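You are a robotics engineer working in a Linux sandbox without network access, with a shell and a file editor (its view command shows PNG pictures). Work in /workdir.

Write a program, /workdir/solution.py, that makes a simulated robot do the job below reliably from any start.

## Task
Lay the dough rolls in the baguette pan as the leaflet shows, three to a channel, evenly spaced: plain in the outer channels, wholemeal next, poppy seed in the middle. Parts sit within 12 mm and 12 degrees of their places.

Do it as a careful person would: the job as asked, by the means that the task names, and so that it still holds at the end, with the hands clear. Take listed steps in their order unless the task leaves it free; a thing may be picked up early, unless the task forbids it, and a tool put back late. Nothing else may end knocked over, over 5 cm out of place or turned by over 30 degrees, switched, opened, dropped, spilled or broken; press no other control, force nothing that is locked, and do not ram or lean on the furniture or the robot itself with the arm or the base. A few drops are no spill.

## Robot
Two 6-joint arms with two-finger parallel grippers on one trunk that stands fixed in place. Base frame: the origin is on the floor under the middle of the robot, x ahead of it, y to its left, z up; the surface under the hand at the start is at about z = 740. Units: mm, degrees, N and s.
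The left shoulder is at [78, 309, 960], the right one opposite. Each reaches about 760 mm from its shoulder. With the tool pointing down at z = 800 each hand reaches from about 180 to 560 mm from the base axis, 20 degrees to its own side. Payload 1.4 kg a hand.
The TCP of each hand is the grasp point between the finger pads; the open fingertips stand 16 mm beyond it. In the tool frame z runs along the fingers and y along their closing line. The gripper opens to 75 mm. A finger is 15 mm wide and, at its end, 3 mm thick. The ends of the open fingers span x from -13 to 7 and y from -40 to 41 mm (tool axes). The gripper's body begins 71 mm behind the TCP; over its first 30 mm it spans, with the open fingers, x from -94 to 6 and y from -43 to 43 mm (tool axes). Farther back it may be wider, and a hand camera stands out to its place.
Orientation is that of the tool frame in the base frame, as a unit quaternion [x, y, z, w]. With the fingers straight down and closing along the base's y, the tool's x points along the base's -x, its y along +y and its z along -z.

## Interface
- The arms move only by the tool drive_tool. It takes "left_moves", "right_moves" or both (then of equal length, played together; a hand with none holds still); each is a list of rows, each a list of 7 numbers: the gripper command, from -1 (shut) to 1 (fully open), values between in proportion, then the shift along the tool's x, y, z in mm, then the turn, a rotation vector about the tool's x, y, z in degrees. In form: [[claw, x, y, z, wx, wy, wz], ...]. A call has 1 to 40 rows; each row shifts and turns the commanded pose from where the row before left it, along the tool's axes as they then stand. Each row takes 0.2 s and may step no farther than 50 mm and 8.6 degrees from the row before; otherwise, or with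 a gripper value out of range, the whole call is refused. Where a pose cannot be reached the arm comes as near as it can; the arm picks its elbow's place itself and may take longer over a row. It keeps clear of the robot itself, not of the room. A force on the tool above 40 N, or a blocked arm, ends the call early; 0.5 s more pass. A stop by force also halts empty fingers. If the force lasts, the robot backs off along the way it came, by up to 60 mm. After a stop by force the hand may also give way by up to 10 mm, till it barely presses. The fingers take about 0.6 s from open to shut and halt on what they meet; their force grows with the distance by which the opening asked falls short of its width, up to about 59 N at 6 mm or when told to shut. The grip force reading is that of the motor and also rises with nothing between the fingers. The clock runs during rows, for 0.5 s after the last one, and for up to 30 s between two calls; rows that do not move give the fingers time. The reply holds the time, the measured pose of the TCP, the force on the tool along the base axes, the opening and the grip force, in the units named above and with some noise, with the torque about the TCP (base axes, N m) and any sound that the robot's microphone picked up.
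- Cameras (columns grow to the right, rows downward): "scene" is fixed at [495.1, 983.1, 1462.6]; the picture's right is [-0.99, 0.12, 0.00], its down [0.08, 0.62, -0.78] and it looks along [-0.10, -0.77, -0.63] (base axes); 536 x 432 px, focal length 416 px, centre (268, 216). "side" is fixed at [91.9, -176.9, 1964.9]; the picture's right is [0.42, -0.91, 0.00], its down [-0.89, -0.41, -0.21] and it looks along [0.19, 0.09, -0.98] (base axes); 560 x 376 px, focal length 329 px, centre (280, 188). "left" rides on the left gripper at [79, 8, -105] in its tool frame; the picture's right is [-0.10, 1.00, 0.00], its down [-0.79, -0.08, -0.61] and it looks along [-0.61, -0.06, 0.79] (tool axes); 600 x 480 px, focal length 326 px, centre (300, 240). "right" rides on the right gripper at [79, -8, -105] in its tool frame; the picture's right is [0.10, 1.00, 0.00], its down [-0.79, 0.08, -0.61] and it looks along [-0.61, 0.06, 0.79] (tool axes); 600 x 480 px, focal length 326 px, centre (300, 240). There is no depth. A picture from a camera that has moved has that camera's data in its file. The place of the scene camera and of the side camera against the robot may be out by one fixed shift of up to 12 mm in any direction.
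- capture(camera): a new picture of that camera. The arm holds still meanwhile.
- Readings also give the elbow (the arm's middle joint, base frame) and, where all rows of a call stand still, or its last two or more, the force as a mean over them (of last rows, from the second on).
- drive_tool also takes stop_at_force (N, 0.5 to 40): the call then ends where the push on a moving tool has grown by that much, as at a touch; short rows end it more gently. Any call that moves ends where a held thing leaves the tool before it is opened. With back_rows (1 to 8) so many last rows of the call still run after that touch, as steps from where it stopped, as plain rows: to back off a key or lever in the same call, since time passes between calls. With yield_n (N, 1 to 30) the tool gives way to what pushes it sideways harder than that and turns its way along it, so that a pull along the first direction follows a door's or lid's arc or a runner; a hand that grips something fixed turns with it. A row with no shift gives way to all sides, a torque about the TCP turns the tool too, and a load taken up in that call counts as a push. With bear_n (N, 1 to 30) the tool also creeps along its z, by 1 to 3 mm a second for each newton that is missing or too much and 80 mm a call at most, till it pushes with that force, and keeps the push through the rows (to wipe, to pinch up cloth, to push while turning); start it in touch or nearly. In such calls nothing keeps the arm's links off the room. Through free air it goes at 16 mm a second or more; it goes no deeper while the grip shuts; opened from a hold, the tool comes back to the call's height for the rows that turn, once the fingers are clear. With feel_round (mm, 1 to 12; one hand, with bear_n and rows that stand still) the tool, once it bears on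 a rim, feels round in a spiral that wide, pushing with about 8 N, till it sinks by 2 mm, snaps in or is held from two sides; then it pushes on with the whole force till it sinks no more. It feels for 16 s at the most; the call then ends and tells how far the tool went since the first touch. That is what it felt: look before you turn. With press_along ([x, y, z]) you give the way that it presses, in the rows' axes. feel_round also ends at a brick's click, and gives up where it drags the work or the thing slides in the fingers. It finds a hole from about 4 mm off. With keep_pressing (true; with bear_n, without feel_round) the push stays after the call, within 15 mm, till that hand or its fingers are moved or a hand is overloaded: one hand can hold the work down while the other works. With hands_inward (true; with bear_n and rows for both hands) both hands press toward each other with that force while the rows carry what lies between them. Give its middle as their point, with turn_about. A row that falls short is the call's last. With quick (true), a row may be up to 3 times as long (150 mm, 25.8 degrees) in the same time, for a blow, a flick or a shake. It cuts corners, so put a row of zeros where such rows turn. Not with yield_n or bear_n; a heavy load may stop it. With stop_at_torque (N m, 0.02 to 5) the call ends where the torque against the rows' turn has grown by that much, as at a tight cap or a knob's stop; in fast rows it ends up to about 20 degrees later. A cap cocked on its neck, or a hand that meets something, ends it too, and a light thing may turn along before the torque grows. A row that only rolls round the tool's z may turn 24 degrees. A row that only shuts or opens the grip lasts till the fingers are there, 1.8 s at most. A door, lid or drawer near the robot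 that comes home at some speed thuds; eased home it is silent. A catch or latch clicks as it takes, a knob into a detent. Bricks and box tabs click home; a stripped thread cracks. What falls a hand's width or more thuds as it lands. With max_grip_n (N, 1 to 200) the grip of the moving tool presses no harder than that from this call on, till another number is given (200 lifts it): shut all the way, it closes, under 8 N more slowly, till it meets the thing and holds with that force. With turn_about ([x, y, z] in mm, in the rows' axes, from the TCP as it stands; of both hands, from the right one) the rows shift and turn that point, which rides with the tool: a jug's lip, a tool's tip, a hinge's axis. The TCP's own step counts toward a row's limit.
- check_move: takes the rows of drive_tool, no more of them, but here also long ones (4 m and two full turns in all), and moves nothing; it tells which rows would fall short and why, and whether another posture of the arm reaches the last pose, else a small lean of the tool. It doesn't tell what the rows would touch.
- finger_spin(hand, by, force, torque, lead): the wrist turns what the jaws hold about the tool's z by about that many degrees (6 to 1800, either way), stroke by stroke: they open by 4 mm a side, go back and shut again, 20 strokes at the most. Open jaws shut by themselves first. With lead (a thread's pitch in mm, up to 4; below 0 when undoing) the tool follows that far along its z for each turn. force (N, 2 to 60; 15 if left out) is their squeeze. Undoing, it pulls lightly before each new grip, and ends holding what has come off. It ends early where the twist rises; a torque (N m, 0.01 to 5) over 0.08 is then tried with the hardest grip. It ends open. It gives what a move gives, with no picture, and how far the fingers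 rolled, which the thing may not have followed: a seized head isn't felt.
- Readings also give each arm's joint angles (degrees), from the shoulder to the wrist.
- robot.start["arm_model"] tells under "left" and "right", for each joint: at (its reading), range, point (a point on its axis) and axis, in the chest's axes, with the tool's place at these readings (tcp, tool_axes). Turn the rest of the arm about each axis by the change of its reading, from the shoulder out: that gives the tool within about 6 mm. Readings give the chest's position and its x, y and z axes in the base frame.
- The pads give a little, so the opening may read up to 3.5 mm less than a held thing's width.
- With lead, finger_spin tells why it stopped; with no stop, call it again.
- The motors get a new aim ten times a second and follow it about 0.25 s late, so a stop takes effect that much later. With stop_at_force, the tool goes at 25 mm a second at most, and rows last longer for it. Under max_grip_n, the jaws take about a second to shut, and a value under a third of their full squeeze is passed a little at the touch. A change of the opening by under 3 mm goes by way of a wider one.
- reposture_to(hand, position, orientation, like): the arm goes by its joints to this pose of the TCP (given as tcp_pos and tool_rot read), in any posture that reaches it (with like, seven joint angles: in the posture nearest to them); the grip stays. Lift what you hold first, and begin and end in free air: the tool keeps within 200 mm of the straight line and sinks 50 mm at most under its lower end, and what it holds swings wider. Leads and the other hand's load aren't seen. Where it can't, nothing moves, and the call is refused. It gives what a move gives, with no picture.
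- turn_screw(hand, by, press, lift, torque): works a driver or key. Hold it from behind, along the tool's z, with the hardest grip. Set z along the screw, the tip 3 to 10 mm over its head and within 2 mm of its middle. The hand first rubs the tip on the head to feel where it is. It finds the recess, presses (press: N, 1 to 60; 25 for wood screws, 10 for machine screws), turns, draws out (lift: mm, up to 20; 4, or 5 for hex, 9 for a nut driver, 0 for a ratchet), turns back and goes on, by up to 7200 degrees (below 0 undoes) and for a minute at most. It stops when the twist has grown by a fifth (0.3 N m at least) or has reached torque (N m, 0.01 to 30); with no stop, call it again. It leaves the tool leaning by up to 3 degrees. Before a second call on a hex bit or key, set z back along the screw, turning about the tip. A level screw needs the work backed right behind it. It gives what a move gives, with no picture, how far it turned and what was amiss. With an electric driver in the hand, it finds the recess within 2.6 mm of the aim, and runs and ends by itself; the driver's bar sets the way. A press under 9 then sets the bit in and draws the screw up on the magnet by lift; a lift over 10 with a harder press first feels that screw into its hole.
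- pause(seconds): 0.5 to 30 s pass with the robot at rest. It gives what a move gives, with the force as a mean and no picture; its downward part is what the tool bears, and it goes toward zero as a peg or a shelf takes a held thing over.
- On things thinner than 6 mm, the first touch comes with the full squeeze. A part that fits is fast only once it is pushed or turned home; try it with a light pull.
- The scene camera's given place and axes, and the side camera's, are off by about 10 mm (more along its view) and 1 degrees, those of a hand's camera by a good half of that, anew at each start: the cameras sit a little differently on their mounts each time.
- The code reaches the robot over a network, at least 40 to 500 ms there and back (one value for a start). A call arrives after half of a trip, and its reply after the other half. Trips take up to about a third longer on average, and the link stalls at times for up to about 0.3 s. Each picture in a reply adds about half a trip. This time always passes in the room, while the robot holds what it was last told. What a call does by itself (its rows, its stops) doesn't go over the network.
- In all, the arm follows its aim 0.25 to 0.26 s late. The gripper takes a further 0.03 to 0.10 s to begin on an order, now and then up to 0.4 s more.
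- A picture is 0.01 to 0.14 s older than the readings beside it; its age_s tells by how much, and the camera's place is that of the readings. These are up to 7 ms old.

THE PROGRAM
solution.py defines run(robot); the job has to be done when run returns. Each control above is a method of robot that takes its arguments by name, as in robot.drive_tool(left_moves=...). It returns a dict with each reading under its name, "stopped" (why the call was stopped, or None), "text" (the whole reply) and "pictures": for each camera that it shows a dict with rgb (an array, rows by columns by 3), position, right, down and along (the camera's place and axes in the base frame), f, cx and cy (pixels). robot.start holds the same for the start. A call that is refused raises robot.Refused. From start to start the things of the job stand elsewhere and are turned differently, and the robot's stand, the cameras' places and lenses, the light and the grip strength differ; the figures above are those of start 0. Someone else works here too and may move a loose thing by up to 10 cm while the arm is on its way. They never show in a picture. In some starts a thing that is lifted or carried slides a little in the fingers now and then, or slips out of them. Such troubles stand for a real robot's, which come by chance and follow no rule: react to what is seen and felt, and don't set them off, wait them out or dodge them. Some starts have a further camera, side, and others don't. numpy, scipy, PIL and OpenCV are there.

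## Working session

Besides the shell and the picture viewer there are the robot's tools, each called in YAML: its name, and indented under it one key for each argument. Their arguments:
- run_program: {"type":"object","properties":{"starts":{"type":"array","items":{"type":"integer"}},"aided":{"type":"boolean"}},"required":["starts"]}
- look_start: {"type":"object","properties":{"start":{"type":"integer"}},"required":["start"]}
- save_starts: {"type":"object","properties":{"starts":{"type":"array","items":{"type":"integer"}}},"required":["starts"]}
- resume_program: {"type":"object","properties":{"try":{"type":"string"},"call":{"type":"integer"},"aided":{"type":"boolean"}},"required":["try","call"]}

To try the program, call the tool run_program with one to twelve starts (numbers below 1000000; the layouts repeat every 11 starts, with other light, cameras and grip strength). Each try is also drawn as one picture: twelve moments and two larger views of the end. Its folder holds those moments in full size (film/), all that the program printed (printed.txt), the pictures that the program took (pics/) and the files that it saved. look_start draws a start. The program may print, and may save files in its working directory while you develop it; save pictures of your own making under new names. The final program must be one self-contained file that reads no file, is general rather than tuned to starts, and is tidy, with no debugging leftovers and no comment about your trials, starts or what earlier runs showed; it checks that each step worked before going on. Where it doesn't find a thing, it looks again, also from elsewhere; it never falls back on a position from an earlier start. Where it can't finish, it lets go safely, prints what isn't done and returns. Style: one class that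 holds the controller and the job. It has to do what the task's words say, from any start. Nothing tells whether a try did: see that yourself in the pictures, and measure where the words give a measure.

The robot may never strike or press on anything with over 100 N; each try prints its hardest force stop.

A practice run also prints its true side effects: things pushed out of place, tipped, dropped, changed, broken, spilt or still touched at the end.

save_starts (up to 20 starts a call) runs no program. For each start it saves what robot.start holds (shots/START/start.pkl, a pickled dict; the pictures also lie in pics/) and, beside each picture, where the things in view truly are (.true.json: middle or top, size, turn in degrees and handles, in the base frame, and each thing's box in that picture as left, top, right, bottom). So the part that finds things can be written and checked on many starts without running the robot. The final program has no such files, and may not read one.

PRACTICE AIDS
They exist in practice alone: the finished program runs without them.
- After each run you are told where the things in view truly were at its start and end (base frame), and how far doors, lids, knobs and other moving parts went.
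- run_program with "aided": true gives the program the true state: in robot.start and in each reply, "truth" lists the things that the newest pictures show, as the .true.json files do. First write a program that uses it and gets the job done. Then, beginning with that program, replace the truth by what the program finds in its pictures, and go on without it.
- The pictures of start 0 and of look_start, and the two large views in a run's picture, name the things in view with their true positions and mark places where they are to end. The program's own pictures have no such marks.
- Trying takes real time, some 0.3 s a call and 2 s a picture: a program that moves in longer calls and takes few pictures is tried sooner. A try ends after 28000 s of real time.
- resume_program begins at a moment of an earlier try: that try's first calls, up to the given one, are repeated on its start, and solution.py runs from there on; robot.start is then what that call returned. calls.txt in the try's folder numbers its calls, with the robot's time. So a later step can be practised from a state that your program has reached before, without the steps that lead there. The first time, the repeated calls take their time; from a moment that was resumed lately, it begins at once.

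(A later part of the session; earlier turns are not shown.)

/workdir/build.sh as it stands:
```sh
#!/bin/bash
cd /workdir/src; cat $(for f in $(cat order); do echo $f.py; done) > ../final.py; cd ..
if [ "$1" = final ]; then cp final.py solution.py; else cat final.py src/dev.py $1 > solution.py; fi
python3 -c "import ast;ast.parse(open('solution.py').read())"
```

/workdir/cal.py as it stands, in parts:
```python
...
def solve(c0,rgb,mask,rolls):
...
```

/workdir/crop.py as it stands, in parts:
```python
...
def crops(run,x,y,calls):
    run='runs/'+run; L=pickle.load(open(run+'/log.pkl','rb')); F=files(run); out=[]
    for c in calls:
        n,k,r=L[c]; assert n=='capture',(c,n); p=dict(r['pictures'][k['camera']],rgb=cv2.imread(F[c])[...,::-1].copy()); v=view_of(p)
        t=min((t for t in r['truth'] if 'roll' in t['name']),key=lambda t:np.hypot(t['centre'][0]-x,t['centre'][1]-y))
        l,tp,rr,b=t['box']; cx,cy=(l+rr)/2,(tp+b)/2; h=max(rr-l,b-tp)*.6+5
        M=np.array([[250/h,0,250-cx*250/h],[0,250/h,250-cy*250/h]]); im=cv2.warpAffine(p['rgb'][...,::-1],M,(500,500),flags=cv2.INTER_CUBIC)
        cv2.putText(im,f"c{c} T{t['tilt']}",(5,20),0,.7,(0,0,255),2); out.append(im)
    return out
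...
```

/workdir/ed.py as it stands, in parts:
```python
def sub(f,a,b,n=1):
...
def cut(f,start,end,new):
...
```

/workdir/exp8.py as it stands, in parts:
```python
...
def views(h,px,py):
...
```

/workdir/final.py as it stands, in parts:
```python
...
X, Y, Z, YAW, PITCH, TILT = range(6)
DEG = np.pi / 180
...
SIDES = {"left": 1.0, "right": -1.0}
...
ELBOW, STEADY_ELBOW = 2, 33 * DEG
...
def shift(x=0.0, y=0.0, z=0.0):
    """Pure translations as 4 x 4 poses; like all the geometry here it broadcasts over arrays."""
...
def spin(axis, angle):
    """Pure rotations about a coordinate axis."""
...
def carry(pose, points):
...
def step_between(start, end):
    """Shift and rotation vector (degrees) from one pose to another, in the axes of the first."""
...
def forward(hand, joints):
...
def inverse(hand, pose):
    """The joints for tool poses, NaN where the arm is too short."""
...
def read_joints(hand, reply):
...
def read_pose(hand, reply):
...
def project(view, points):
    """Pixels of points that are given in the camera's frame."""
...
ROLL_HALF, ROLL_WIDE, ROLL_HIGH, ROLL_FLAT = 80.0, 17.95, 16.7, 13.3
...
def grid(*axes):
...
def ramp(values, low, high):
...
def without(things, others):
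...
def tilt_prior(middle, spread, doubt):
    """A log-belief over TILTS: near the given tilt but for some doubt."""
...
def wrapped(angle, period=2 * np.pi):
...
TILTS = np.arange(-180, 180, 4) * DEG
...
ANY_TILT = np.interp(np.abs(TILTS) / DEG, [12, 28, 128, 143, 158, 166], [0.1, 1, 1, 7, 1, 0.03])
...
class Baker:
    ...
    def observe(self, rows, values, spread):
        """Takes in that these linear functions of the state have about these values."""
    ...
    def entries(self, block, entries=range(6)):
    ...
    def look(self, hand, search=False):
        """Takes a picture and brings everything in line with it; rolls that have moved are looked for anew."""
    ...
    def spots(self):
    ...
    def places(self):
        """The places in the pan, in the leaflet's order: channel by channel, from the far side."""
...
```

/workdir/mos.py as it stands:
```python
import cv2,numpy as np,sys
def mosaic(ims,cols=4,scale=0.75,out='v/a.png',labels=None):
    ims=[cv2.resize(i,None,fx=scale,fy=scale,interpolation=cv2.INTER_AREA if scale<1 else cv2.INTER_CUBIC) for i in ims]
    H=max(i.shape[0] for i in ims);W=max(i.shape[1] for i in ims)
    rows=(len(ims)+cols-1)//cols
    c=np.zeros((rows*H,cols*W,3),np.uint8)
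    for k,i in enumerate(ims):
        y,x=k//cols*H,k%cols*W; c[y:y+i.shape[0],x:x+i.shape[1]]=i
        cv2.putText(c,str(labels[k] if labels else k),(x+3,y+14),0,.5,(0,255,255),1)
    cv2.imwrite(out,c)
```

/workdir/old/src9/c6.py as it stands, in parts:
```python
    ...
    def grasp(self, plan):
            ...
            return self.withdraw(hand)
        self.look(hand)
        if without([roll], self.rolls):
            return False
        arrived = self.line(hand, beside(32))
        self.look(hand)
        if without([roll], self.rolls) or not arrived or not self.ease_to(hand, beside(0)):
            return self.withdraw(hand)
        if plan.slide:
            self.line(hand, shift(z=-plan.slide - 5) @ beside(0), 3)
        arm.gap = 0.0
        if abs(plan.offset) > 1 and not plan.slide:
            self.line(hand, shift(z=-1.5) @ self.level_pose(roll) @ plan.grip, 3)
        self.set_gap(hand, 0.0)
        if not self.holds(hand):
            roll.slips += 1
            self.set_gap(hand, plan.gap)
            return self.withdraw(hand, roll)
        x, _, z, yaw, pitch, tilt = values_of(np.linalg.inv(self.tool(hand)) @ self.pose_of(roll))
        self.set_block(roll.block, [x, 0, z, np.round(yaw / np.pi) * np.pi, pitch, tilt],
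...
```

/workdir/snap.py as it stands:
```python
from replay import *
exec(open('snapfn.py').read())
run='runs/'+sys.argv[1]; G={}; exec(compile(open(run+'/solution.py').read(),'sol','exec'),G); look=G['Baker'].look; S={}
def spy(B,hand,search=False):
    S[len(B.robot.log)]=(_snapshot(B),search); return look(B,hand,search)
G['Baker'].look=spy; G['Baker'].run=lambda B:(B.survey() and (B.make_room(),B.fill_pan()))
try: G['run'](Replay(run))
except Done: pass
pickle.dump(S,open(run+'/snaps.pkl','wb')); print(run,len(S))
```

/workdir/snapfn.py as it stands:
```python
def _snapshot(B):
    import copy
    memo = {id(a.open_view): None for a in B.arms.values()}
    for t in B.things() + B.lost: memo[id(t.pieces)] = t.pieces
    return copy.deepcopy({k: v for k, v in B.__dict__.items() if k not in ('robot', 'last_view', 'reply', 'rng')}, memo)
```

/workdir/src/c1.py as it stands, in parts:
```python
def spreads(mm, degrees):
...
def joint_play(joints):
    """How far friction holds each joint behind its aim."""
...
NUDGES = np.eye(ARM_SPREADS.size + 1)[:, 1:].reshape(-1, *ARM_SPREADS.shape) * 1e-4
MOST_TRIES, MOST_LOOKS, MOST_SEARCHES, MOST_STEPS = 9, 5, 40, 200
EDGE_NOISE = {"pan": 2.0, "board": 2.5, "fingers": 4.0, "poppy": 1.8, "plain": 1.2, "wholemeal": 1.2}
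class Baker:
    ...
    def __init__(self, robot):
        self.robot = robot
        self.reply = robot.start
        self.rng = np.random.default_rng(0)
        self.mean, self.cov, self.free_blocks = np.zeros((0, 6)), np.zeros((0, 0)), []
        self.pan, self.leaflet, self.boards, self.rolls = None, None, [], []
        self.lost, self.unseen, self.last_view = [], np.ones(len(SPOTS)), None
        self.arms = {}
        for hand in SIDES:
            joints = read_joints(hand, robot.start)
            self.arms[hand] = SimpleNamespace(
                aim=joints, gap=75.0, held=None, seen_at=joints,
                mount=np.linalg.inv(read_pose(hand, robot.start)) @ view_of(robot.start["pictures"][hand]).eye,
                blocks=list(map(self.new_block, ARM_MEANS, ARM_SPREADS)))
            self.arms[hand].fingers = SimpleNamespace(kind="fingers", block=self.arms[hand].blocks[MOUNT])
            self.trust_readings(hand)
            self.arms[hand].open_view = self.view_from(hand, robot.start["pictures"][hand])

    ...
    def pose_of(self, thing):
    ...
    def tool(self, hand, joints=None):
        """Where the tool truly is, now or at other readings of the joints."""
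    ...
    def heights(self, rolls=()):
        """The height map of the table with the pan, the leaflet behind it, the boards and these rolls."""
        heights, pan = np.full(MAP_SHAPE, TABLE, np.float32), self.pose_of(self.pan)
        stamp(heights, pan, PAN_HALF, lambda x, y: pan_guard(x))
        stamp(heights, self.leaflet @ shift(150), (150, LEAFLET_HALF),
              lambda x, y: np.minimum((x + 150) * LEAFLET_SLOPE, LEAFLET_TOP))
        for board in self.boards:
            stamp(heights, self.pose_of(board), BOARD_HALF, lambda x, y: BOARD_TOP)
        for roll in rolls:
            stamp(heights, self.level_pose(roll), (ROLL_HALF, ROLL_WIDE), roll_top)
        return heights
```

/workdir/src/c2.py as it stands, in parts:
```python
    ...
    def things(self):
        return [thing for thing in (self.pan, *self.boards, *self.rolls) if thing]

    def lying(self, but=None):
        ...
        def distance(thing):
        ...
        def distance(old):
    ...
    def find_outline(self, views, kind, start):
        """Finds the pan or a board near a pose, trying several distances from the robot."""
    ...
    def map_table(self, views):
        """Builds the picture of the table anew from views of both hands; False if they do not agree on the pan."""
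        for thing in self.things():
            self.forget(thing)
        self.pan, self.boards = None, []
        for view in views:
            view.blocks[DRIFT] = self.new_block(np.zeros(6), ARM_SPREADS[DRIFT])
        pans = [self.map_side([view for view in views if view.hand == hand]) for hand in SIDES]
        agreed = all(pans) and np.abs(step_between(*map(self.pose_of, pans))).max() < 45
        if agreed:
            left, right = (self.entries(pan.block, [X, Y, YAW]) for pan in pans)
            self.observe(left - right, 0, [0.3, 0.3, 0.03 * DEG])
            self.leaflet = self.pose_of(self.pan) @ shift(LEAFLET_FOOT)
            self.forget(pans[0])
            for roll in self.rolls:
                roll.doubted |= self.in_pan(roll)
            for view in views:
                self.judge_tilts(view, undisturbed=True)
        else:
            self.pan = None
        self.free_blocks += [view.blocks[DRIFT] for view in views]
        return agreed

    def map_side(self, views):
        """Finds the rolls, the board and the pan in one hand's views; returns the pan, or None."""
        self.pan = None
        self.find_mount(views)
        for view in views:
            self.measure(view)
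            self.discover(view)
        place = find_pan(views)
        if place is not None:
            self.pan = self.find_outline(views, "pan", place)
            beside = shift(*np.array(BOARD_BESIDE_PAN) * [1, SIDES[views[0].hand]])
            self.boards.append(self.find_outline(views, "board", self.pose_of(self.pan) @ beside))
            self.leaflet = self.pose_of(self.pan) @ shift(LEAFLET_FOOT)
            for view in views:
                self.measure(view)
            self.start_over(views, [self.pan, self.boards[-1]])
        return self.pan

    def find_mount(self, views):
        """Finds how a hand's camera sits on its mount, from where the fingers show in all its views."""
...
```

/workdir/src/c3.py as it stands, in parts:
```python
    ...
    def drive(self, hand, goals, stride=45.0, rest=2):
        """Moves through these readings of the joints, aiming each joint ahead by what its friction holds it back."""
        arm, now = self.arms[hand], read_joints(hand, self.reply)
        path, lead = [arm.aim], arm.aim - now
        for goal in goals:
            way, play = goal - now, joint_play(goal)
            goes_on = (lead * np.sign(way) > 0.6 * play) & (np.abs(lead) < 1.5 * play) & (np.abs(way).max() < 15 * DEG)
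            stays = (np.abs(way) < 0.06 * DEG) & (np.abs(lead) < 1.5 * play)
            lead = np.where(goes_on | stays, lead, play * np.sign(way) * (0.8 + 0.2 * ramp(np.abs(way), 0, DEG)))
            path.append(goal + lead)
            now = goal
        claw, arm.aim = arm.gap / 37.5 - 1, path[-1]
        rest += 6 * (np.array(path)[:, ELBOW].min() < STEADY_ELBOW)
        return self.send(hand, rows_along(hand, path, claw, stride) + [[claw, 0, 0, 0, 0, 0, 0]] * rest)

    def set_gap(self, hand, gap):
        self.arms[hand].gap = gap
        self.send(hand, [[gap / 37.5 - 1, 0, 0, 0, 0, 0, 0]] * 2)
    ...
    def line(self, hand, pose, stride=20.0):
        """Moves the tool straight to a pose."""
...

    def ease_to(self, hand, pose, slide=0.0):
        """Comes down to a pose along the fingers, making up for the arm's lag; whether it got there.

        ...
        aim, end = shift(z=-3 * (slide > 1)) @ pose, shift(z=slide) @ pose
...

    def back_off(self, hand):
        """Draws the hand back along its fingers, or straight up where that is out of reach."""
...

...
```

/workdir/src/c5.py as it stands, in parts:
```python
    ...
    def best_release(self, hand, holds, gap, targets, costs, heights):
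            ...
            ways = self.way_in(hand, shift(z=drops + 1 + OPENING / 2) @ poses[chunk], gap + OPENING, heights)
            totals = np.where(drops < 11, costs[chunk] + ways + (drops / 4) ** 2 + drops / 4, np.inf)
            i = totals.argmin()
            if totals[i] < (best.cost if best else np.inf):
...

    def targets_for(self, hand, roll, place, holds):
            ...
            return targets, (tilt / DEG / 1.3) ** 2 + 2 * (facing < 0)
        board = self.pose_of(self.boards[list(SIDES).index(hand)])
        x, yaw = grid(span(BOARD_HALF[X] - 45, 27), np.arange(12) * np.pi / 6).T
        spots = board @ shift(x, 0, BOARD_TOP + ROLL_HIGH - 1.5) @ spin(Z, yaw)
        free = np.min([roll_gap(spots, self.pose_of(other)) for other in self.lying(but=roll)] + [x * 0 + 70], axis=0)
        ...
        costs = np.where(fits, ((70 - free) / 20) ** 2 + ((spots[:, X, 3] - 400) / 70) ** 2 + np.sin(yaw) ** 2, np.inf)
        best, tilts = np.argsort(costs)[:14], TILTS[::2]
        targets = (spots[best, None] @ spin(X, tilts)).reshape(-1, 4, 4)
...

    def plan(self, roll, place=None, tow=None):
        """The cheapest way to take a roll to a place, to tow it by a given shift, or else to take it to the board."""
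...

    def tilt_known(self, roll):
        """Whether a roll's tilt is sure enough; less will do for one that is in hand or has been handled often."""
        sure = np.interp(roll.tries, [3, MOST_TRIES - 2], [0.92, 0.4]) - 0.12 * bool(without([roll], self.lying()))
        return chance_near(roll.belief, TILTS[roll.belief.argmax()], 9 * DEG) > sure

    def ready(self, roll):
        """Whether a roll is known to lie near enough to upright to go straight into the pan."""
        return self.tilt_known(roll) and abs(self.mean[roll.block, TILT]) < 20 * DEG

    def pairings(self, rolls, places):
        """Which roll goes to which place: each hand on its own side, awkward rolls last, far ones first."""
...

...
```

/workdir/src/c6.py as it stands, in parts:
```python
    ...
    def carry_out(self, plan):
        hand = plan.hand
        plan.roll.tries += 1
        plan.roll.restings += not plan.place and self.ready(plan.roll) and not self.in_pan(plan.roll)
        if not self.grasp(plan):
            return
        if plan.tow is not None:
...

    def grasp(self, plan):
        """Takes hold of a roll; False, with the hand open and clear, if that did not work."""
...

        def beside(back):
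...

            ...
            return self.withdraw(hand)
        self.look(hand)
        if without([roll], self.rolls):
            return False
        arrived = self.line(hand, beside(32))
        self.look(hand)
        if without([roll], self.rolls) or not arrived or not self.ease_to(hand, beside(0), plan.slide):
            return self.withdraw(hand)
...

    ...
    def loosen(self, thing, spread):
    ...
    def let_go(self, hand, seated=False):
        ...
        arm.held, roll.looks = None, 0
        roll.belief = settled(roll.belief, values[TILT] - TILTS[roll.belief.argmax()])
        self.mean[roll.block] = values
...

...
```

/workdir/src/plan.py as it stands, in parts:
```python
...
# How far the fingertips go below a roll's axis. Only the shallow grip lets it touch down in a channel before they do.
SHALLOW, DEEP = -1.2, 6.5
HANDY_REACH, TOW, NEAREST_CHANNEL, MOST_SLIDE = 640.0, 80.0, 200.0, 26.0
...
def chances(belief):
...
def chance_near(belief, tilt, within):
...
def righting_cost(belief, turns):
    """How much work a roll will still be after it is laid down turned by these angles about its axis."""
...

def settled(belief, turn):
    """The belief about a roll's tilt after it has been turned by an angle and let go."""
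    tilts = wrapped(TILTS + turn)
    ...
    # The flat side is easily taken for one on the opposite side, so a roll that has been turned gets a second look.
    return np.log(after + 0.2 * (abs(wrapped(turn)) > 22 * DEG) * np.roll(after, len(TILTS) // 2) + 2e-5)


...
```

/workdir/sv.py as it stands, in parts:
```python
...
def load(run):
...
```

```bash
cd /workdir && python3 - <<'E'
s=open('crop.py').read()
s=s.replace("l,tp,rr,b=t['box'];","P=project(v,carry(np.linalg.inv(v.eye)@shift(*t['centre'])@spin(Z,t['yaw']*DEG),grid([-95,95],[-25,25],[0]))); (l,tp),(rr,b)=P.min(0),P.max(0);")
open('crop.py','w').write(s)
E
python3 crop.py 031_start5 631 411 206 208 210 212, 031_start10 560 -499 432 434 436 442, 031_start10 530 355 270 272 274 276
```

```text
(no output)
```

View /workdir/crop.png

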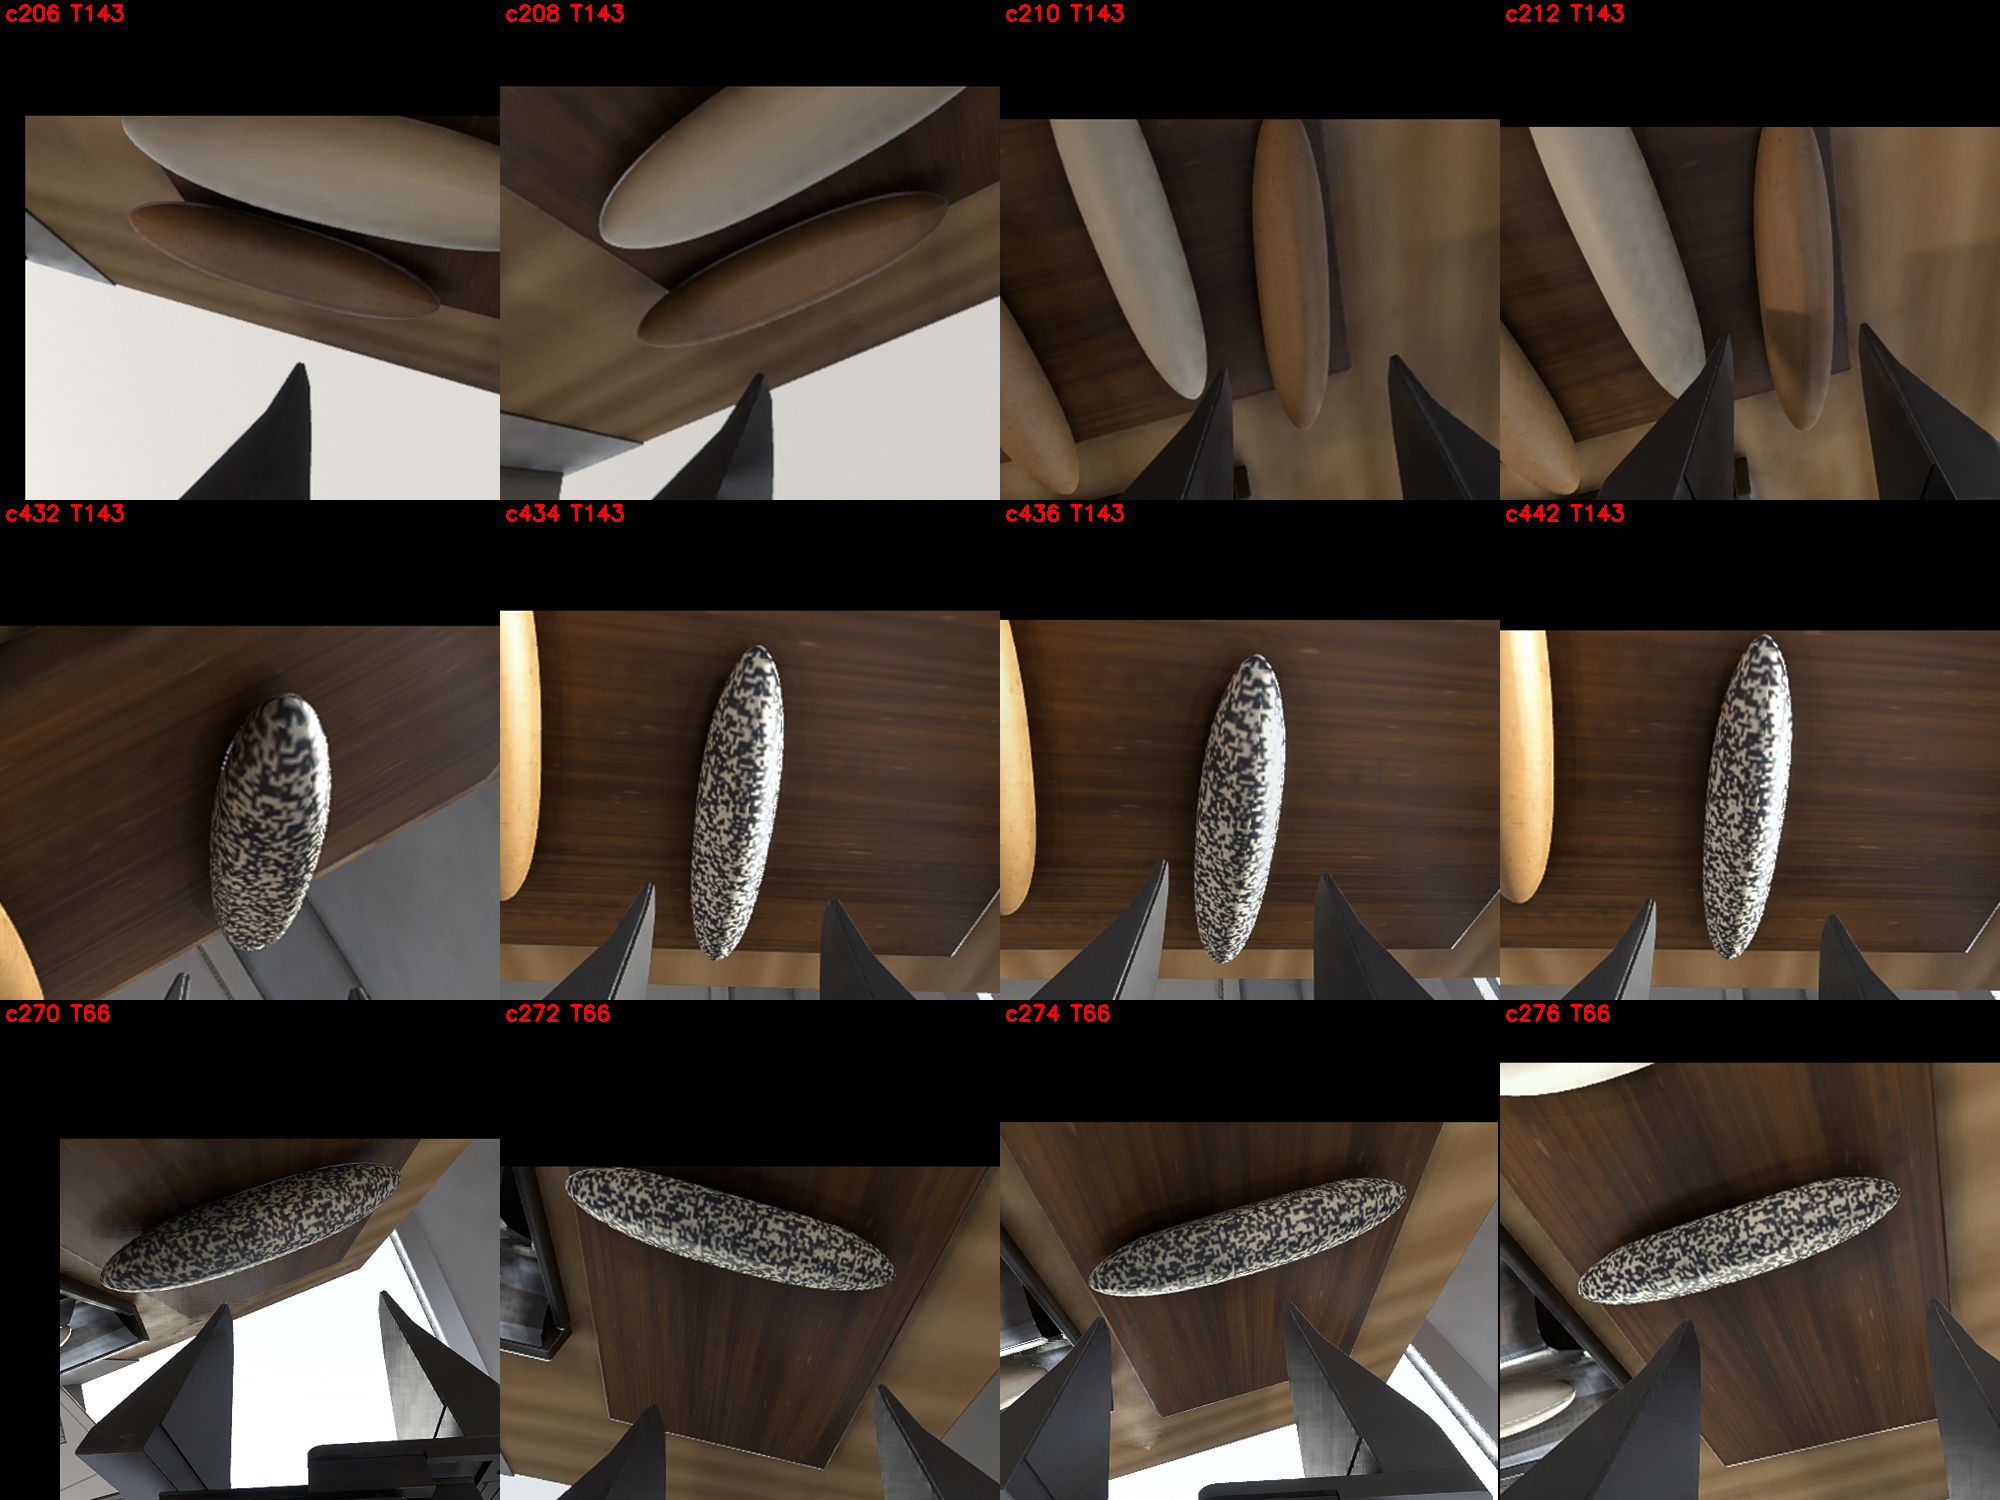

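```bash
cd /workdir && cat jd.py; (timeout 280 python3 jd.py 031_start5 60 64 > /tmp/a.txt 2>&1 & timeout 280 python3 jd.py 031_start8 107 113 > /tmp/b.txt 2>&1; wait); cat /tmp/a.txt /tmp/b.txt | sed 's/  */ /g' | cut -c1-220
```

```text
"""jd.py RUN c0 c1: joint goals, aims and readings of drive calls"""
from replay import *
import numpy as np
np.set_printoptions(precision=1,suppress=True,linewidth=200)
run='runs/'+sys.argv[1]; c0,c1=map(int,sys.argv[2:4]); G={}; exec(compile(open(run+'/solution.py').read(),'sol','exec'),G); drive=G['Baker'].drive; D=np.pi/180
def spy(B,hand,goals,*a,**k):
    r=drive(B,hand,goals,*a,**k); c=len(B.robot.log)-1
    if c>=c0:
        now=G['read_joints'](hand,B.reply); print(c,'goal',goals[-1]/D,'now-goal',(now-goals[-1])/D,'aim-now',(B.arms[hand].aim-now)/D,'play',G['joint_play'](now)[1:3]/D,'miss',(B.tool(hand)-B.tool(hand,goals[-1]))[:3,3],'F',B.reply[hand+'_force'])
    return r
G['Baker'].drive=spy; G['Baker'].run=lambda B:(B.survey() and (B.make_room(),B.fill_pan()))
try: G['run'](Replay(run,c1))
except Done: pass
61 goal [-17.4 70.4 37.2 63.2 4.4 72.1] now-goal [ 0.3 0.9 -1.1 1. 0. -0.2] aim-now [-0.6 0.9 0.2 -1.5 0.7 -0.5] play [1.7 1. ] miss [-1.4 3.8 -3.8] F [-7.4, 3.2, 0.6]
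62 goal [-17.5 71.5 36.8 62.3 4.4 72. ] now-goal [0.2 0.3 0.1 0.2 0. 0.2] aim-now [-0.5 1.2 0.9 -1. 0.7 0.6] play [1.7 1. ] miss [-1. 2.7 -2.7] F [-2.5, 0.6, 0.7]
63 goal [-17.5 71.5 36.8 62.3 4.4 72. ] now-goal [ 0.2 0.2 0.8 -0.5 0. 0.1] aim-now [-0.5 -1.6 0.1 -0.5 0.6 -0.8] play [1.7 1. ] miss [-1. 2.7 -4.9] F [1.5, 0.3, -1.3]
64 goal [-17.5 71.5 36.8 62.3 4.4 72. ] now-goal [ 0.2 0.2 -1.7 1.1 0. 0.1] aim-now [-0.5 -1.8 0.8 -0.3 0.6 -0.8] play [1.7 1. ] miss [3.4 1.4 6.6] F [7.2, -2.4, -0.3]
108 goal [ 9. 69.1 47.5 34.9 -12. 99.2] now-goal [-0.2 0. -0.6 0.4 -0.2 -0.2] aim-now [ 0.3 1. -0.2 0.4 0.7 1. ] play [1.8 1. ] miss [ 1.3 -1. 2.7] F [-8.5, -1.5, 0.5]
110 goal [ 9.4 75.8 38.6 37.1 -11.9 99.5] now-goal [-0.1 0.6 -1.2 0.7 0.1 0.2] aim-now [0.4 1.2 0.2 0.2 0.6 0.9] play [1.8 1. ] miss [ 1.2 -1. -0.5] F [-9.4, -1.3, 2.2]
111 goal [ 9.6 79.1 33.6 38.7 -11.8 99.7] now-goal [-0.3 0.4 -1.9 1.3 0. -0. ] aim-now [ 0.5 0.8 0.9 -0.4 0.5 0.9] play [1.8 1. ] miss [ 2.9 -2.5 5.6] F [-8.8, -2.1, 2.2]
112 goal [ 9.6 79.1 33.6 38.7 -11.8 99.7] now-goal [-0.3 0.3 -2. 1.2 0. 0.1] aim-now [ 0.5 -1.9 3. -2.1 0.5 0.8] play [1.8 1. ] miss [ 4. -2.3 7.6] F [-5.0, -1.3, -0.5]
113 goal [ 9.6 79.1 33.6 38.7 -11.8 99.7] now-goal [-0.3 -0. -1.4 0.9 0. -0.3] aim-now [ 0.5 -1.9 2.4 -1.8 0.5 -0.4] play [1.8 1. ] miss [ 3.3 -2.4 7.5] F [-0.4, 0.0, -0.5]
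```

```bash
cd /workdir && cat > ld.py <<'E'
exec(open('off.py').read())
def leads(run):
    L=pickle.load(open(run+'/log.pkl','rb')); aim={h:forward(h,read_joints(h,L[0][2])) for h in SIDES}; last={h:read_joints(h,L[0][2]) for h in SIDES}; out=[]
    for c,(n,k,r) in enumerate(L):
        if 'left_tcp_pos' not in r or n=='start': continue
        for h in SIDES:
            now=read_joints(h,r)
            if n=='reposture_to' and k['hand']==h: aim[h]=shift(*k['position']); aim[h][:3,:3]=Rotation.from_quat(k['orientation']).as_matrix()
            if n=='drive_tool' and h+'_moves' in k:
                js=[]
                for row in k[h+'_moves']:
                    s=shift(*row[1:4]); s[:3,:3]=Rotation.from_rotvec(row[4:],degrees=True).as_matrix(); 
                    if np.any(row[1:]): js.append(inverse(h,aim[h]))
                    aim[h]=aim[h]@s
                if js and not r['stopped'] and not np.any(k[h+'_moves'][-1][1:]):
                    a=inverse(h,aim[h]); out.append(np.r_[c,SIDES[h],now/DEG,(a-now)/DEG,(now-last[h])/DEG,(a-js[-1])/DEG,r[h+'_tcp_pos'][2],(read_pose(h,r)-forward(h,now))[:3,3]])
            last[h]=now
    return np.array(out)
if __name__=='__main__':
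  for run in sorted(sum((glob.glob(f'runs/{a}*') for a in sys.argv[1:]),[])):
    A=leads(run)
    for s in (1,-1):
        B=A[(A[:,1]==s)&(A[:,26]>790)]; line=f'{run[5:]:12} {s:2}'
        for j,rng in ((1,(20,200)),(1,(20,45)),(2,(55,200)),(2,(42,55)),(2,(20,42)),(3,(55,200)),(3,(20,45))):
            C=B[(B[:,4]>rng[0])&(B[:,4]<rng[1])]; m=lambda sg:np.median(C[(C[:,14+j]*sg>1.5)&(C[:,20+j]*sg>0),8+j]) if ((C[:,14+j]*sg>1.5)&(C[:,20+j]*sg>0)).any() else np.nan
            line+=f' |j{j}e{rng[0]}-{rng[1]} {m(-1):4.1f} {m(1):4.1f}'
        print(line,np.abs(B[:,27:30]).max(0))
E
python3 ld.py 031 029_start2
```

```text
029_start23   1 |j1e20-200 -1.5  1.1 |j1e20-45 -2.7  0.7 |j2e55-200 -1.2  0.7 |j2e42-55 -1.5  0.7 |j2e20-42  0.2  0.3 |j3e55-200 -0.7  0.7 |j3e20-45 -0.4  0.2 [0.7 0.7 0.7]
029_start23  -1 |j1e20-200 -1.3  1.1 |j1e20-45 -2.5  1.3 |j2e55-200 -1.1  0.7 |j2e42-55 -1.2  0.5 |j2e20-42  0.1  0.4 |j3e55-200 -0.7  0.7 |j3e20-45 -0.5  0.4 [0.5 0.7 0.7]
029_start24   1 |j1e20-200 -1.3  1.0 |j1e20-45 -1.8  1.6 |j2e55-200 -1.2  0.6 |j2e42-55 -1.1  0.5 |j2e20-42 -2.3 -0.5 |j3e55-200 -0.5  0.8 |j3e20-45  0.1  0.9 [0.7 0.6 0.6]
029_start24  -1 |j1e20-200 -1.2  1.0 |j1e20-45  nan  1.8 |j2e55-200 -0.9  0.5 |j2e42-55 -1.0  0.8 |j2e20-42  nan  nan |j3e55-200 -0.6  0.7 |j3e20-45  0.0  nan [0.6 0.6 0.6]
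029_start26   1 |j1e20-200 -1.3  1.0 |j1e20-45 -1.3  0.7 |j2e55-200 -1.2  0.8 |j2e42-55 -1.2 -0.1 |j2e20-42 -2.5  nan |j3e55-200 -0.7  0.7 |j3e20-45 -2.0  1.3 [0.6 0.5 0.8]
029_start26  -1 |j1e20-200 -1.3  0.9 |j1e20-45  nan  1.6 |j2e55-200 -1.0  0.8 |j2e42-55 -1.0  1.3 |j2e20-42 -1.2  nan |j3e55-200 -0.9  0.6 |j3e20-45  nan  1.1 [0.5 0.6 0.7]
029_start28   1 |j1e20-200 -1.6  1.0 |j1e20-45 -2.4  1.2 |j2e55-200 -1.1  0.8 |j2e42-55 -1.0  1.1 |j2e20-42 -0.1  0.8 |j3e55-200 -1.0  0.8 |j3e20-45 -0.9  0.5 [0.5 0.6 0.6]
029_start28  -1 |j1e20-200 -1.1  1.1 |j1e20-45 -2.0  2.4 |j2e55-200 -1.2  0.5 |j2e42-55 -0.9 -0.9 |j2e20-42 -1.0  nan |j3e55-200 -0.8  0.9 |j3e20-45  0.0  0.8 [0.6 0.5 0.6]
029_start29   1 |j1e20-200 -1.2  0.8 |j1e20-45 -2.3  0.1 |j2e55-200 -1.1  0.8 |j2e42-55 -0.7  0.9 |j2e20-42 -0.2  1.3 |j3e55-200 -0.7  0.6 |j3e20-45 -0.9  0.5 [0.6 0.6 0.7]
029_start29  -1 |j1e20-200 -1.4  1.0 |j1e20-45 -2.6  2.2 |j2e55-200 -1.1  1.0 |j2e42-55 -1.1 -0.3 |j2e20-42 -1.4  nan |j3e55-200 -1.0  0.7 |j3e20-45 -0.3  1.3 [0.6 0.6 0.6]
031_start0    1 |j1e20-200 -1.6  1.1 |j1e20-45 -2.2  1.1 |j2e55-200 -1.6  0.4 |j2e42-55 -2.1  0.0 |j2e20-42 -1.2  nan |j3e55-200 -0.7  0.9 |j3e20-45 -0.6  1.3 [0.4 0.5 0.5]
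031_start0   -1 |j1e20-200 -1.6  1.0 |j1e20-45 -1.6  1.0 |j2e55-200 -1.2  0.8 |j2e42-55 -0.8  0.6 |j2e20-42 -0.9  2.1 |j3e55-200 -1.2  0.9 |j3e20-45 -2.1  1.1 [0.5 0.5 0.6]
031_start1    1 |j1e20-200 -1.7  1.4 |j1e20-45  nan  1.4 |j2e55-200 -1.2  0.7 |j2e42-55 -0.6  2.7 |j2e20-42 -1.3  nan |j3e55-200 -1.0  0.7 |j3e20-45 -0.4  nan [0.5 0.6 0.6]
031_start1   -1 |j1e20-200 -1.6  1.1 |j1e20-45 -2.6  1.2 |j2e55-200 -1.2  0.8 |j2e42-55 -0.8  0.5 |j2e20-42 -1.2  nan |j3e55-200 -0.8  0.6 |j3e20-45 -0.6  1.2 [0.5 0.6 0.5]
031_start10   1 |j1e20-200 -1.9  1.2 |j1e20-45  nan  1.5 |j2e55-200 -1.1  0.7 |j2e42-55 -0.7  0.8 |j2e20-42 -1.6  nan |j3e55-200 -1.3  0.7 |j3e20-45 -1.2  0.9 [0.5 0.7 0.6]
031_start10  -1 |j1e20-200 -1.7  1.1 |j1e20-45 -1.6  1.0 |j2e55-200 -1.2  0.8 |j2e42-55 -0.7  1.1 |j2e20-42 -1.0  1.1 |j3e55-200 -0.9  0.7 |j3e20-45 -1.0  0.8 [0.8 0.6 0.8]
031_start5    1 |j1e20-200 -1.4  1.4 |j1e20-45 -2.1  1.9 |j2e55-200 -1.4  0.7 |j2e42-55 -1.0  0.2 |j2e20-42 -1.3  nan |j3e55-200 -0.7  1.1 |j3e20-45 -0.9  1.6 [0.5 0.8 0.7]
031_start5   -1 |j1e20-200 -1.8  1.3 |j1e20-45 -2.6  1.6 |j2e55-200 -1.1  0.6 |j2e42-55 -1.0  0.7 |j2e20-42 -0.8  0.0 |j3e55-200 -0.8  0.7 |j3e20-45 -0.5  0.5 [0.5 0.5 0.7]
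031_start7    1 |j1e20-200 -1.5  1.4 |j1e20-45 -3.2  1.6 |j2e55-200 -1.4  0.6 |j2e42-55 -1.8  0.2 |j2e20-42 -1.0  nan |j3e55-200 -0.7  0.8 |j3e20-45 -0.4  0.1 [0.7 0.7 0.8]
031_start7   -1 |j1e20-200 -1.9  1.0 |j1e20-45 -2.7  1.1 |j2e55-200 -1.0  0.8 |j2e42-55 -1.4  0.8 |j2e20-42  0.2  nan |j3e55-200 -1.1  0.9 |j3e20-45  nan  0.2 [0.6 0.6 0.6]
031_start8    1 |j1e20-200 -1.7  1.1 |j1e20-45  nan  1.2 |j2e55-200 -0.9  0.9 |j2e42-55 -0.7  0.7 |j2e20-42  0.0  nan |j3e55-200 -1.1  0.8 |j3e20-45  nan  0.2 [0.6 0.7 0.6]
031_start8   -1 |j1e20-200 -1.6  1.1 |j1e20-45 -2.7  1.5 |j2e55-200 -1.0  0.6 |j2e42-55 -1.1  nan |j2e20-42 -0.8  nan |j3e55-200 -0.8  1.1 |j3e20-45 -0.4  0.7 [0.5 0.6 0.5]
```

```bash
cd /workdir && (nohup sh -c 'for r in 031_start10 031_start8 031_start0; do python3 snap.py $r; done' > /tmp/s1.txt 2>&1 &) ; (nohup sh -c 'for r in 031_start5 031_start7 031_start1; do python3 snap.py $r; done' > /tmp/s2.txt 2>&1 &) ; ls -t te*.py; cat $(ls -t te*.py | head -2); tail -n +20 lk.py; ls runs/*/snaps.pkl
```

```text
te6.py
te5.py
te4.py
te3.py
te2.py
te.py
exec(open('te2.py').read().split("if __name__")[0])
for WIDTH_NOISE in (0.0,0.25,0.4,0.6):
    print('=====',WIDTH_NOISE)
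    for o in O: o['ev']=tilt_evidence(o['view'],o['sight'],o['mean'][YAW:])
    print('143: e143-e0',np.array([at(o['ev'],143)-at(o['ev'],0) for o in O if o['T']>120]))
    for kind in KINDS:
        s=kind[:2]
        for a,b in ((0,10),(10,25),(25,35),(35,45),(45,62)):
            U=[o for o in O if o['T']<4 and o['sight'].thing.kind==kind and a<=abs(o['side'])<b and o['sight'].range<280]
            if U: s+=f" | {a}({len(U)}) "+' '.join(f"{np.median([at(o['ev'],0)-at(o['ev'],t*np.sign(o['side'])) for o in U]):.1f}" for t in (143,-143,-31,-70))
        print(s)
    for o in O:
        if 20<o['T']<70 and o['sight'].range<250 and WIDTH_NOISE in (0,.4): e=o['ev']; print('  ',o['run'][-2:],o['c'],o['sight'].thing.kind[:2],o['T'],f"side {o['side']:.0f} best {TILTS[e.argmax()]/DEG:.0f} e0 {at(e,0):.1f} e+ {at(e,o['T']):.1f} e- {at(e,-o['T']):.1f}")
import pickle,numpy as np,cv2
from mos import mosaic
out=[o for o in pickle.load(open('v/tilted.pkl','rb')) if not(o[0]=='025_start17' and o[4][0]>650)]
ims=[];lab=[]
for o in out[:20]:
    im=cv2.imread(o[7]); h=int(100*326/o[5]); x,y=o[6].astype(int); im=np.pad(im,((h,h),(h,h),(0,0)))[y:y+2*h,x:x+2*h]
    ims.append(cv2.resize(np.clip((im/255)**.75*270,0,255).astype(np.uint8),(300,300),interpolation=cv2.INTER_CUBIC)); lab.append(f"{o[0][:3]} {o[1]} T{o[3]} z{o[4][2]:.0f}")
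mosaic(ims,5,1,labels=lab)
        for h,a in B.arms.items():
            if a.held is roll: pose=B.tool(h)@pose
        T=[t for t in s.L[c][2]['truth'] if 'roll' in t['name']]
        if not T: return None,np.full(3,999.)
        t=min(T,key=lambda t:np.linalg.norm(axis_of(t)-pose[:3,3])); return t,pose[:3,3]-axis_of(t)
def crop(v,sight,size=260,K=1):
    x,y=(sight.pixels[:,2].mean(0)*K).astype(int); return np.pad(draw(v,[sight],K),((size//2,)*2,(size//2,)*2,(0,0)))[y:y+size,x:x+size]
runs/023_start1/snaps.pkl
runs/023_start3/snaps.pkl
runs/025_start12/snaps.pkl
runs/025_start17/snaps.pkl
runs/025_start19/snaps.pkl
runs/025_start21/snaps.pkl
runs/029_start29/snaps.pkl
runs/029_start32/snaps.pkl
```

```bash
cd /workdir && cat > e34.py <<'E'
from ed import *
# --- moving
sub('c1.py','aim=joints, gap=75.0,','aim=joints, heading=np.zeros(6), gap=75.0,')
sub('c3.py','''            path.append(goal + lead)
            now = goal
        claw, arm.aim = arm.gap / 37.5 - 1, path[-1]
        rest += 6 * (np.array(path)[:, ELBOW].min() < STEADY_ELBOW)
''','''            path.append(goal + lead)
            now, arm.heading = goal, np.where(stays, arm.heading, np.sign(way))
        return self.aim_along(hand, path, stride, rest)

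    def aim_along(self, hand, path, stride, rest=2):
        claw, self.arms[hand].aim = self.arms[hand].gap / 37.5 - 1, path[-1]
        rest += 6 * (np.array(path)[:, ELBOW].min() < STEADY_ELBOW)
''')
cut('c3.py','    def ease_to','    def back_off','''    def trim(self, hand, pose):
        """Makes up for a small miss. The elbow, being inexact, stays; other joints turn back only for a real gain."""
        arm, now = self.arms[hand], read_joints(hand, self.reply)
        effects = (self.tool(hand, now + DEG * np.eye(6)) - self.tool(hand))[:, :3, 3].T
        miss, options = (pose - self.tool(hand))[:3, 3], []
        for swing, shoulder, wrist in product((0, 1), repeat=3):
            used = effects * [swing, shoulder, 0, wrist, 0, 0]
            step = np.linalg.solve(used.T @ used + 0.6 * np.eye(6), used.T @ miss)
            slack = 1.6 * joint_play(now) / DEG * np.sign(step) * (step * arm.heading < 0)
            cost = np.sum((miss - used @ step) ** 2) + 0.6 * step @ step + np.sum((0.08 * effects * slack) ** 2)
            options.append((cost, step + slack))
        step = min(options, key=lambda option: option[0])[1]
        arm.heading = np.where(step, np.sign(step), arm.heading)
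        return self.aim_along(hand, [arm.aim, arm.aim + step * DEG], 10)

    def ease_to(self, hand, pose, slide=0.0, short=7.0):
        """Comes down to a pose along the fingers; whether it got there, or at most so much short of it.

        With a slide, the fingers touch down so far above the pose and stay pressing lightly."""
        end = shift(z=slide) @ pose
        if not (self.line(hand, pose @ shift(z=-9 - slide), 14) and self.line(hand, shift(z=-3 * (slide > 1)) @ pose, 8)):
            return False
        if slide > 1:
            end[Z, 3] = min(end[Z, 3], self.tool(hand)[Z, 3])
        for _ in range(3):
            if 1.6 + slide / 2 < self.miss(hand, end) < 16 and not self.trim(hand, end):
                return False
        return self.miss(hand, end) < 9 and step_between(end, self.tool(hand))[Z] > -short

''')
sub('c6.py','self.ease_to(hand, beside(0), plan.slide):','self.ease_to(hand, beside(0), plan.slide, leeway):')
sub('c6.py','''        self.look(hand)
        if without([roll], self.rolls) or not arrived''','''        self.look(hand)
        leeway = max(plan.depth + 3.8, plan.slide / 2)
        if without([roll], self.rolls) or not arrived''')
sub('c6.py','''        if not self.grasp(plan):
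''','''        if plan.slide:
            self.loosen(self.boards[list(SIDES).index(hand)], spreads([3, 1.5, 0], [0.4, 0, 0]))
        if not self.grasp(plan):
''')
sub('c1.py','self.pan, self.leaflet, self.boards, self.rolls = None, None, [], []','self.pan, self.leaflet, self.boards, self.rolls = None, None, {}, []')
sub('c1.py','for board in self.boards:','for board in self.boards.values():')
sub('c2.py','*self.boards, *self.rolls','*self.boards.values(), *self.rolls')
sub('c2.py','self.pan, self.boards = None, []','self.pan, self.boards = None, {}')
sub('c2.py','''        self.pan = None
        self.find_mount(views)''','''        self.pan, hand = None, views[0].hand
        self.find_mount(views)''')
sub('c2.py','SIDES[views[0].hand]])','SIDES[hand]])')
sub('c2.py','self.boards.append(self.find_outline(views, "board", self.pose_of(self.pan) @ beside))','self.boards[hand] = self.find_outline(views, "board", self.pose_of(self.pan) @ beside)')
sub('c2.py','self.boards[-1]','self.boards[hand]')
sub('c5.py','self.boards[list(SIDES).index(hand)]','self.boards[hand]')
sub('c6.py','self.boards[list(SIDES).index(hand)]','self.boards[hand]')
# --- righting
sub('plan.py','SHALLOW, DEEP = -1.2, 6.5','SHALLOW, DEEP = -1.2, 4.0')
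sub('c5.py','''            totals = np.where(drops < 11, costs[chunk] + ways + (drops / 4) ** 2 + drops / 4, np.inf)
''','''            # Let go above the ground by leaning fingers, a roll runs down the lower one.
            leaning = ramp(np.abs(poses[chunk, Z, Y]), 0.3, 0.6)
            totals = np.where(drops < 11, costs[chunk] + ways + (drops / 4) ** 2 + drops * (0.25 + 6 * leaning), np.inf)
''')
sub('c5.py','BOARD_TOP + ROLL_HIGH - 1.5) @','BOARD_TOP + ROLL_FLAT + 1) @')
cut('c5.py','''        best, tilts = np.argsort(costs)''','''    def plan(self''','''        tilts = TILTS[::2]
        turns = tilts - TILTS[roll.belief.argmax()]
        costs = costs[:, None] + righting_cost(roll.belief, turns) + facing_cost(roll.belief, turns, spots)
        best = np.argsort(costs, axis=0)[:12]
        targets = (spots[best] @ spin(X, tilts)).reshape(-1, 4, 4)
        return targets, np.tile(np.take_along_axis(costs, best, 0).ravel(), (len(holds), 1))

''')
sub('plan.py','''def settled(belief, turn):
    """The belief about a roll's tilt after it has been turned by an angle and let go."""''','''def facing_cost(belief, turns, spots):
    """For each spot and turn, the cost of a flat side that is left facing the robot.

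    A roll has to be seen and taken from the side opposite its flat one to be set upright."""
    tilts = wrapped(np.add.outer(turns, TILTS))
    facing = ramp(-np.multiply.outer(spots[:, X, Y], np.sign(tilts)), 0, 0.8)
    return 40 * (facing * ramp(np.abs(tilts), 35 * DEG, 60 * DEG)) @ chances(belief)


def settled(belief, turn, lean):
    """The belief about a roll's tilt after it has been turned by an angle and let go by fingers with this lean."""''')
sub('plan.py','''    return np.log(after + 0.2 * (abs(wrapped(turn)) > 22 * DEG) * np.roll(after, len(TILTS) // 2) + 2e-5)''','''    after = after + 0.2 * (abs(wrapped(turn)) > 22 * DEG) * np.roll(after, len(TILTS) // 2)
    return np.log(after + (0.002 + 0.3 * ramp(lean, 0.45, 0.75)) * ANY_TILT / ANY_TILT.sum())''')
sub('c6.py','values[TILT] - TILTS[roll.belief.argmax()])','values[TILT] - TILTS[roll.belief.argmax()], abs(self.tool(hand)[Z, Y]))')
sub('c1.py','MOST_TRIES, MOST_LOOKS, MOST_SEARCHES, MOST_STEPS = 9, 5, 40, 200','MOST_TRIES, MOST_LOOKS, MOST_SEARCHES, MOST_STEPS = 14, 5, 40, 260')
cut('c5.py','    def tilt_known','    def pairings','''    def tilt_known(self, roll):
        """Whether a roll's tilt is sure enough; less will do for one that is in hand or has been handled often."""
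        sure = np.interp(roll.tries, [3, 8], [0.92, 0.4]) - 0.12 * bool(without([roll], self.lying()))
        return chance_near(roll.belief, TILTS[roll.belief.argmax()], 9 * DEG) > sure or roll.tries >= RIGHTING_TRIES

    def ready(self, roll):
        """Whether a roll can go straight into the pan: it is known to lie about upright, or cannot be made to."""
        return self.tilt_known(roll) and abs(TILTS[roll.belief.argmax()]) < 20 * DEG or roll.tries >= RIGHTING_TRIES

''')
sub('c1.py','MOST_TRIES, MOST_LOOKS, MOST_SEARCHES, MOST_STEPS = 14, 5, 40, 260','RIGHTING_TRIES, MOST_TRIES, MOST_LOOKS, MOST_SEARCHES, MOST_STEPS = 10, 14, 5, 40, 260')
sub('c6.py','''        plan.roll.tries += 1
''','''        plan.roll.tries += 1
        if plan.roll.tries >= RIGHTING_TRIES:
            plan.roll.belief, self.mean[plan.roll.block, TILT] = tilt_prior(0, DEG, 0.01), 0
''')
E
grep -n "self.mean\[roll.block, TILT\]" src/*.py
```

```text
src/c2.py:131:        for tilt, handicap in ((self.mean[roll.block, TILT], 0), (np.arctan2(-y, z) + np.pi / 2, 0.08)):
src/c2.py:133:            self.mean[roll.block, TILT] = tilt
src/c2.py:155:                if roll.belief is not None and abs(self.mean[roll.block, TILT] - mean[roll.block, TILT]) > DEG:
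src/c5.py:95:        heights, level, tilt = self.obstacles(self.lying(but=roll)), self.level_pose(roll), self.mean[roll.block, TILT]
src/c5.py:148:        return self.tilt_known(roll) and abs(self.mean[roll.block, TILT]) < 20 * DEG
```

```bash
cd /workdir && python3 - <<'E'
s=open('e34.py').read()
i=s.index("    def ready(self, roll):"); j=s.index("''')",i)
s=s[:i]+'''    def ready(self, roll):
        """Whether a roll is known to lie near enough to upright to go straight into the pan."""
        return self.tilt_known(roll) and abs(TILTS[roll.belief.argmax()]) < 20 * DEG

'''+s[j:]
i=s.index("sub('c6.py','''        plan.roll.tries += 1")
s=s[:i]+'''sub('c2.py',"""                self.mean[s.thing.block, TILT] = TILTS[s.thing.belief.argmax()]
""","""        for roll in self.lying():
            if roll.tries >= RIGHTING_TRIES:
                roll.belief = tilt_prior(0, DEG, 0.01)
            self.mean[roll.block, TILT] = TILTS[roll.belief.argmax()]
""")
sub('c2.py',"""            roll.restings, roll.slips = old.restings, old.slips
""","""            roll.restings, roll.slips = old.restings, old.slips
            turn = wrapped(self.mean[roll.block, YAW] - old.last_yaw)
            if distance(old) < 7 and abs(wrapped(turn, np.pi)) < 6 * DEG:
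                roll.old_belief = np.roll(old.belief[::-1], 1) if abs(turn) > np.pi / 2 else old.belief
""")
sub('c2.py',"roll.last_at, roll.was_upright = point, upright","roll.last_at, roll.last_yaw, roll.was_upright = point, self.mean[roll.block, YAW], upright")
sub('c2.py',"belief=None, doubted=False,","belief=None, old_belief=None, doubted=False,")
sub('c2.py',"""                self.observe(self.entries(roll.block, [Z, PITCH])""","""                if roll.old_belief is not None:
                    roll.belief = np.log(0.7 * chances(roll.old_belief) + 0.3 * chances(roll.belief))
                self.observe(self.entries(roll.block, [Z, PITCH])""")
sub('c6.py',"""        else:
            print("All rolls lie in their places.")""","""        elif any(roll.tries >= RIGHTING_TRIES for roll in self.rolls):
            print("All rolls lie in their places, but one of them may not be upright.")
        else:
            print("All rolls lie in their places.")""")
'''
open('e34.py','w').write(s)
E
python3 e34.py && ./build.sh && cat te2.py; cat /tmp/s1.txt /tmp/s2.txt
```

```text
exec(open('off.py').read())
O=[o for f in sorted(glob.glob('te_*.pkl')) for o in pickle.load(open(f,'rb'))]
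for o in O:
    o['view'].rgb=o['view'].rgb.astype(np.float32); o['side']=np.arctan2(-o['eye'][1],o['eye'][2])/DEG
    o['ev']=tilt_evidence(o['view'],o['sight'],o['mean'][YAW:])
at=lambda e,t:e[np.abs(wrapped(TILTS-t*DEG)).argmin()]
if __name__=='__main__':
    print(sorted(set(round(o['T']) for o in O)))
    for o in O:
        if o['T']>120:
            e=o['ev']; print(o['run'],o['c'],o['sight'].thing.kind[:2],o['at'],o['T'],f"side {o['side']:.0f} x{o['eye'][0]:.0f} r{o['sight'].range:.0f} est{o['mean'][5]/DEG:.0f} best {TILTS[e.argmax()]/DEG:.0f} e0 {at(e,0):.1f} e143 {at(e,143):.1f} e-143 {at(e,-143):.1f}")
    for kind in KINDS:
        print(kind)
        for a in range(0,80,10):
            U=[o for o in O if o['T']<4 and o['sight'].thing.kind==kind and a<=abs(o['side'])<a+10]
            if U:
                s=[np.sign(o['side']) for o in U]
                print(' ',a,len(U),'same',np.percentile([at(o['ev'],0)-at(o['ev'],143*k) for o,k in zip(U,s)],[5,25,50,75,95]),'opp',np.percentile([at(o['ev'],0)-at(o['ev'],-143*k) for o,k in zip(U,s)],[5,25,50,75,95]))
```

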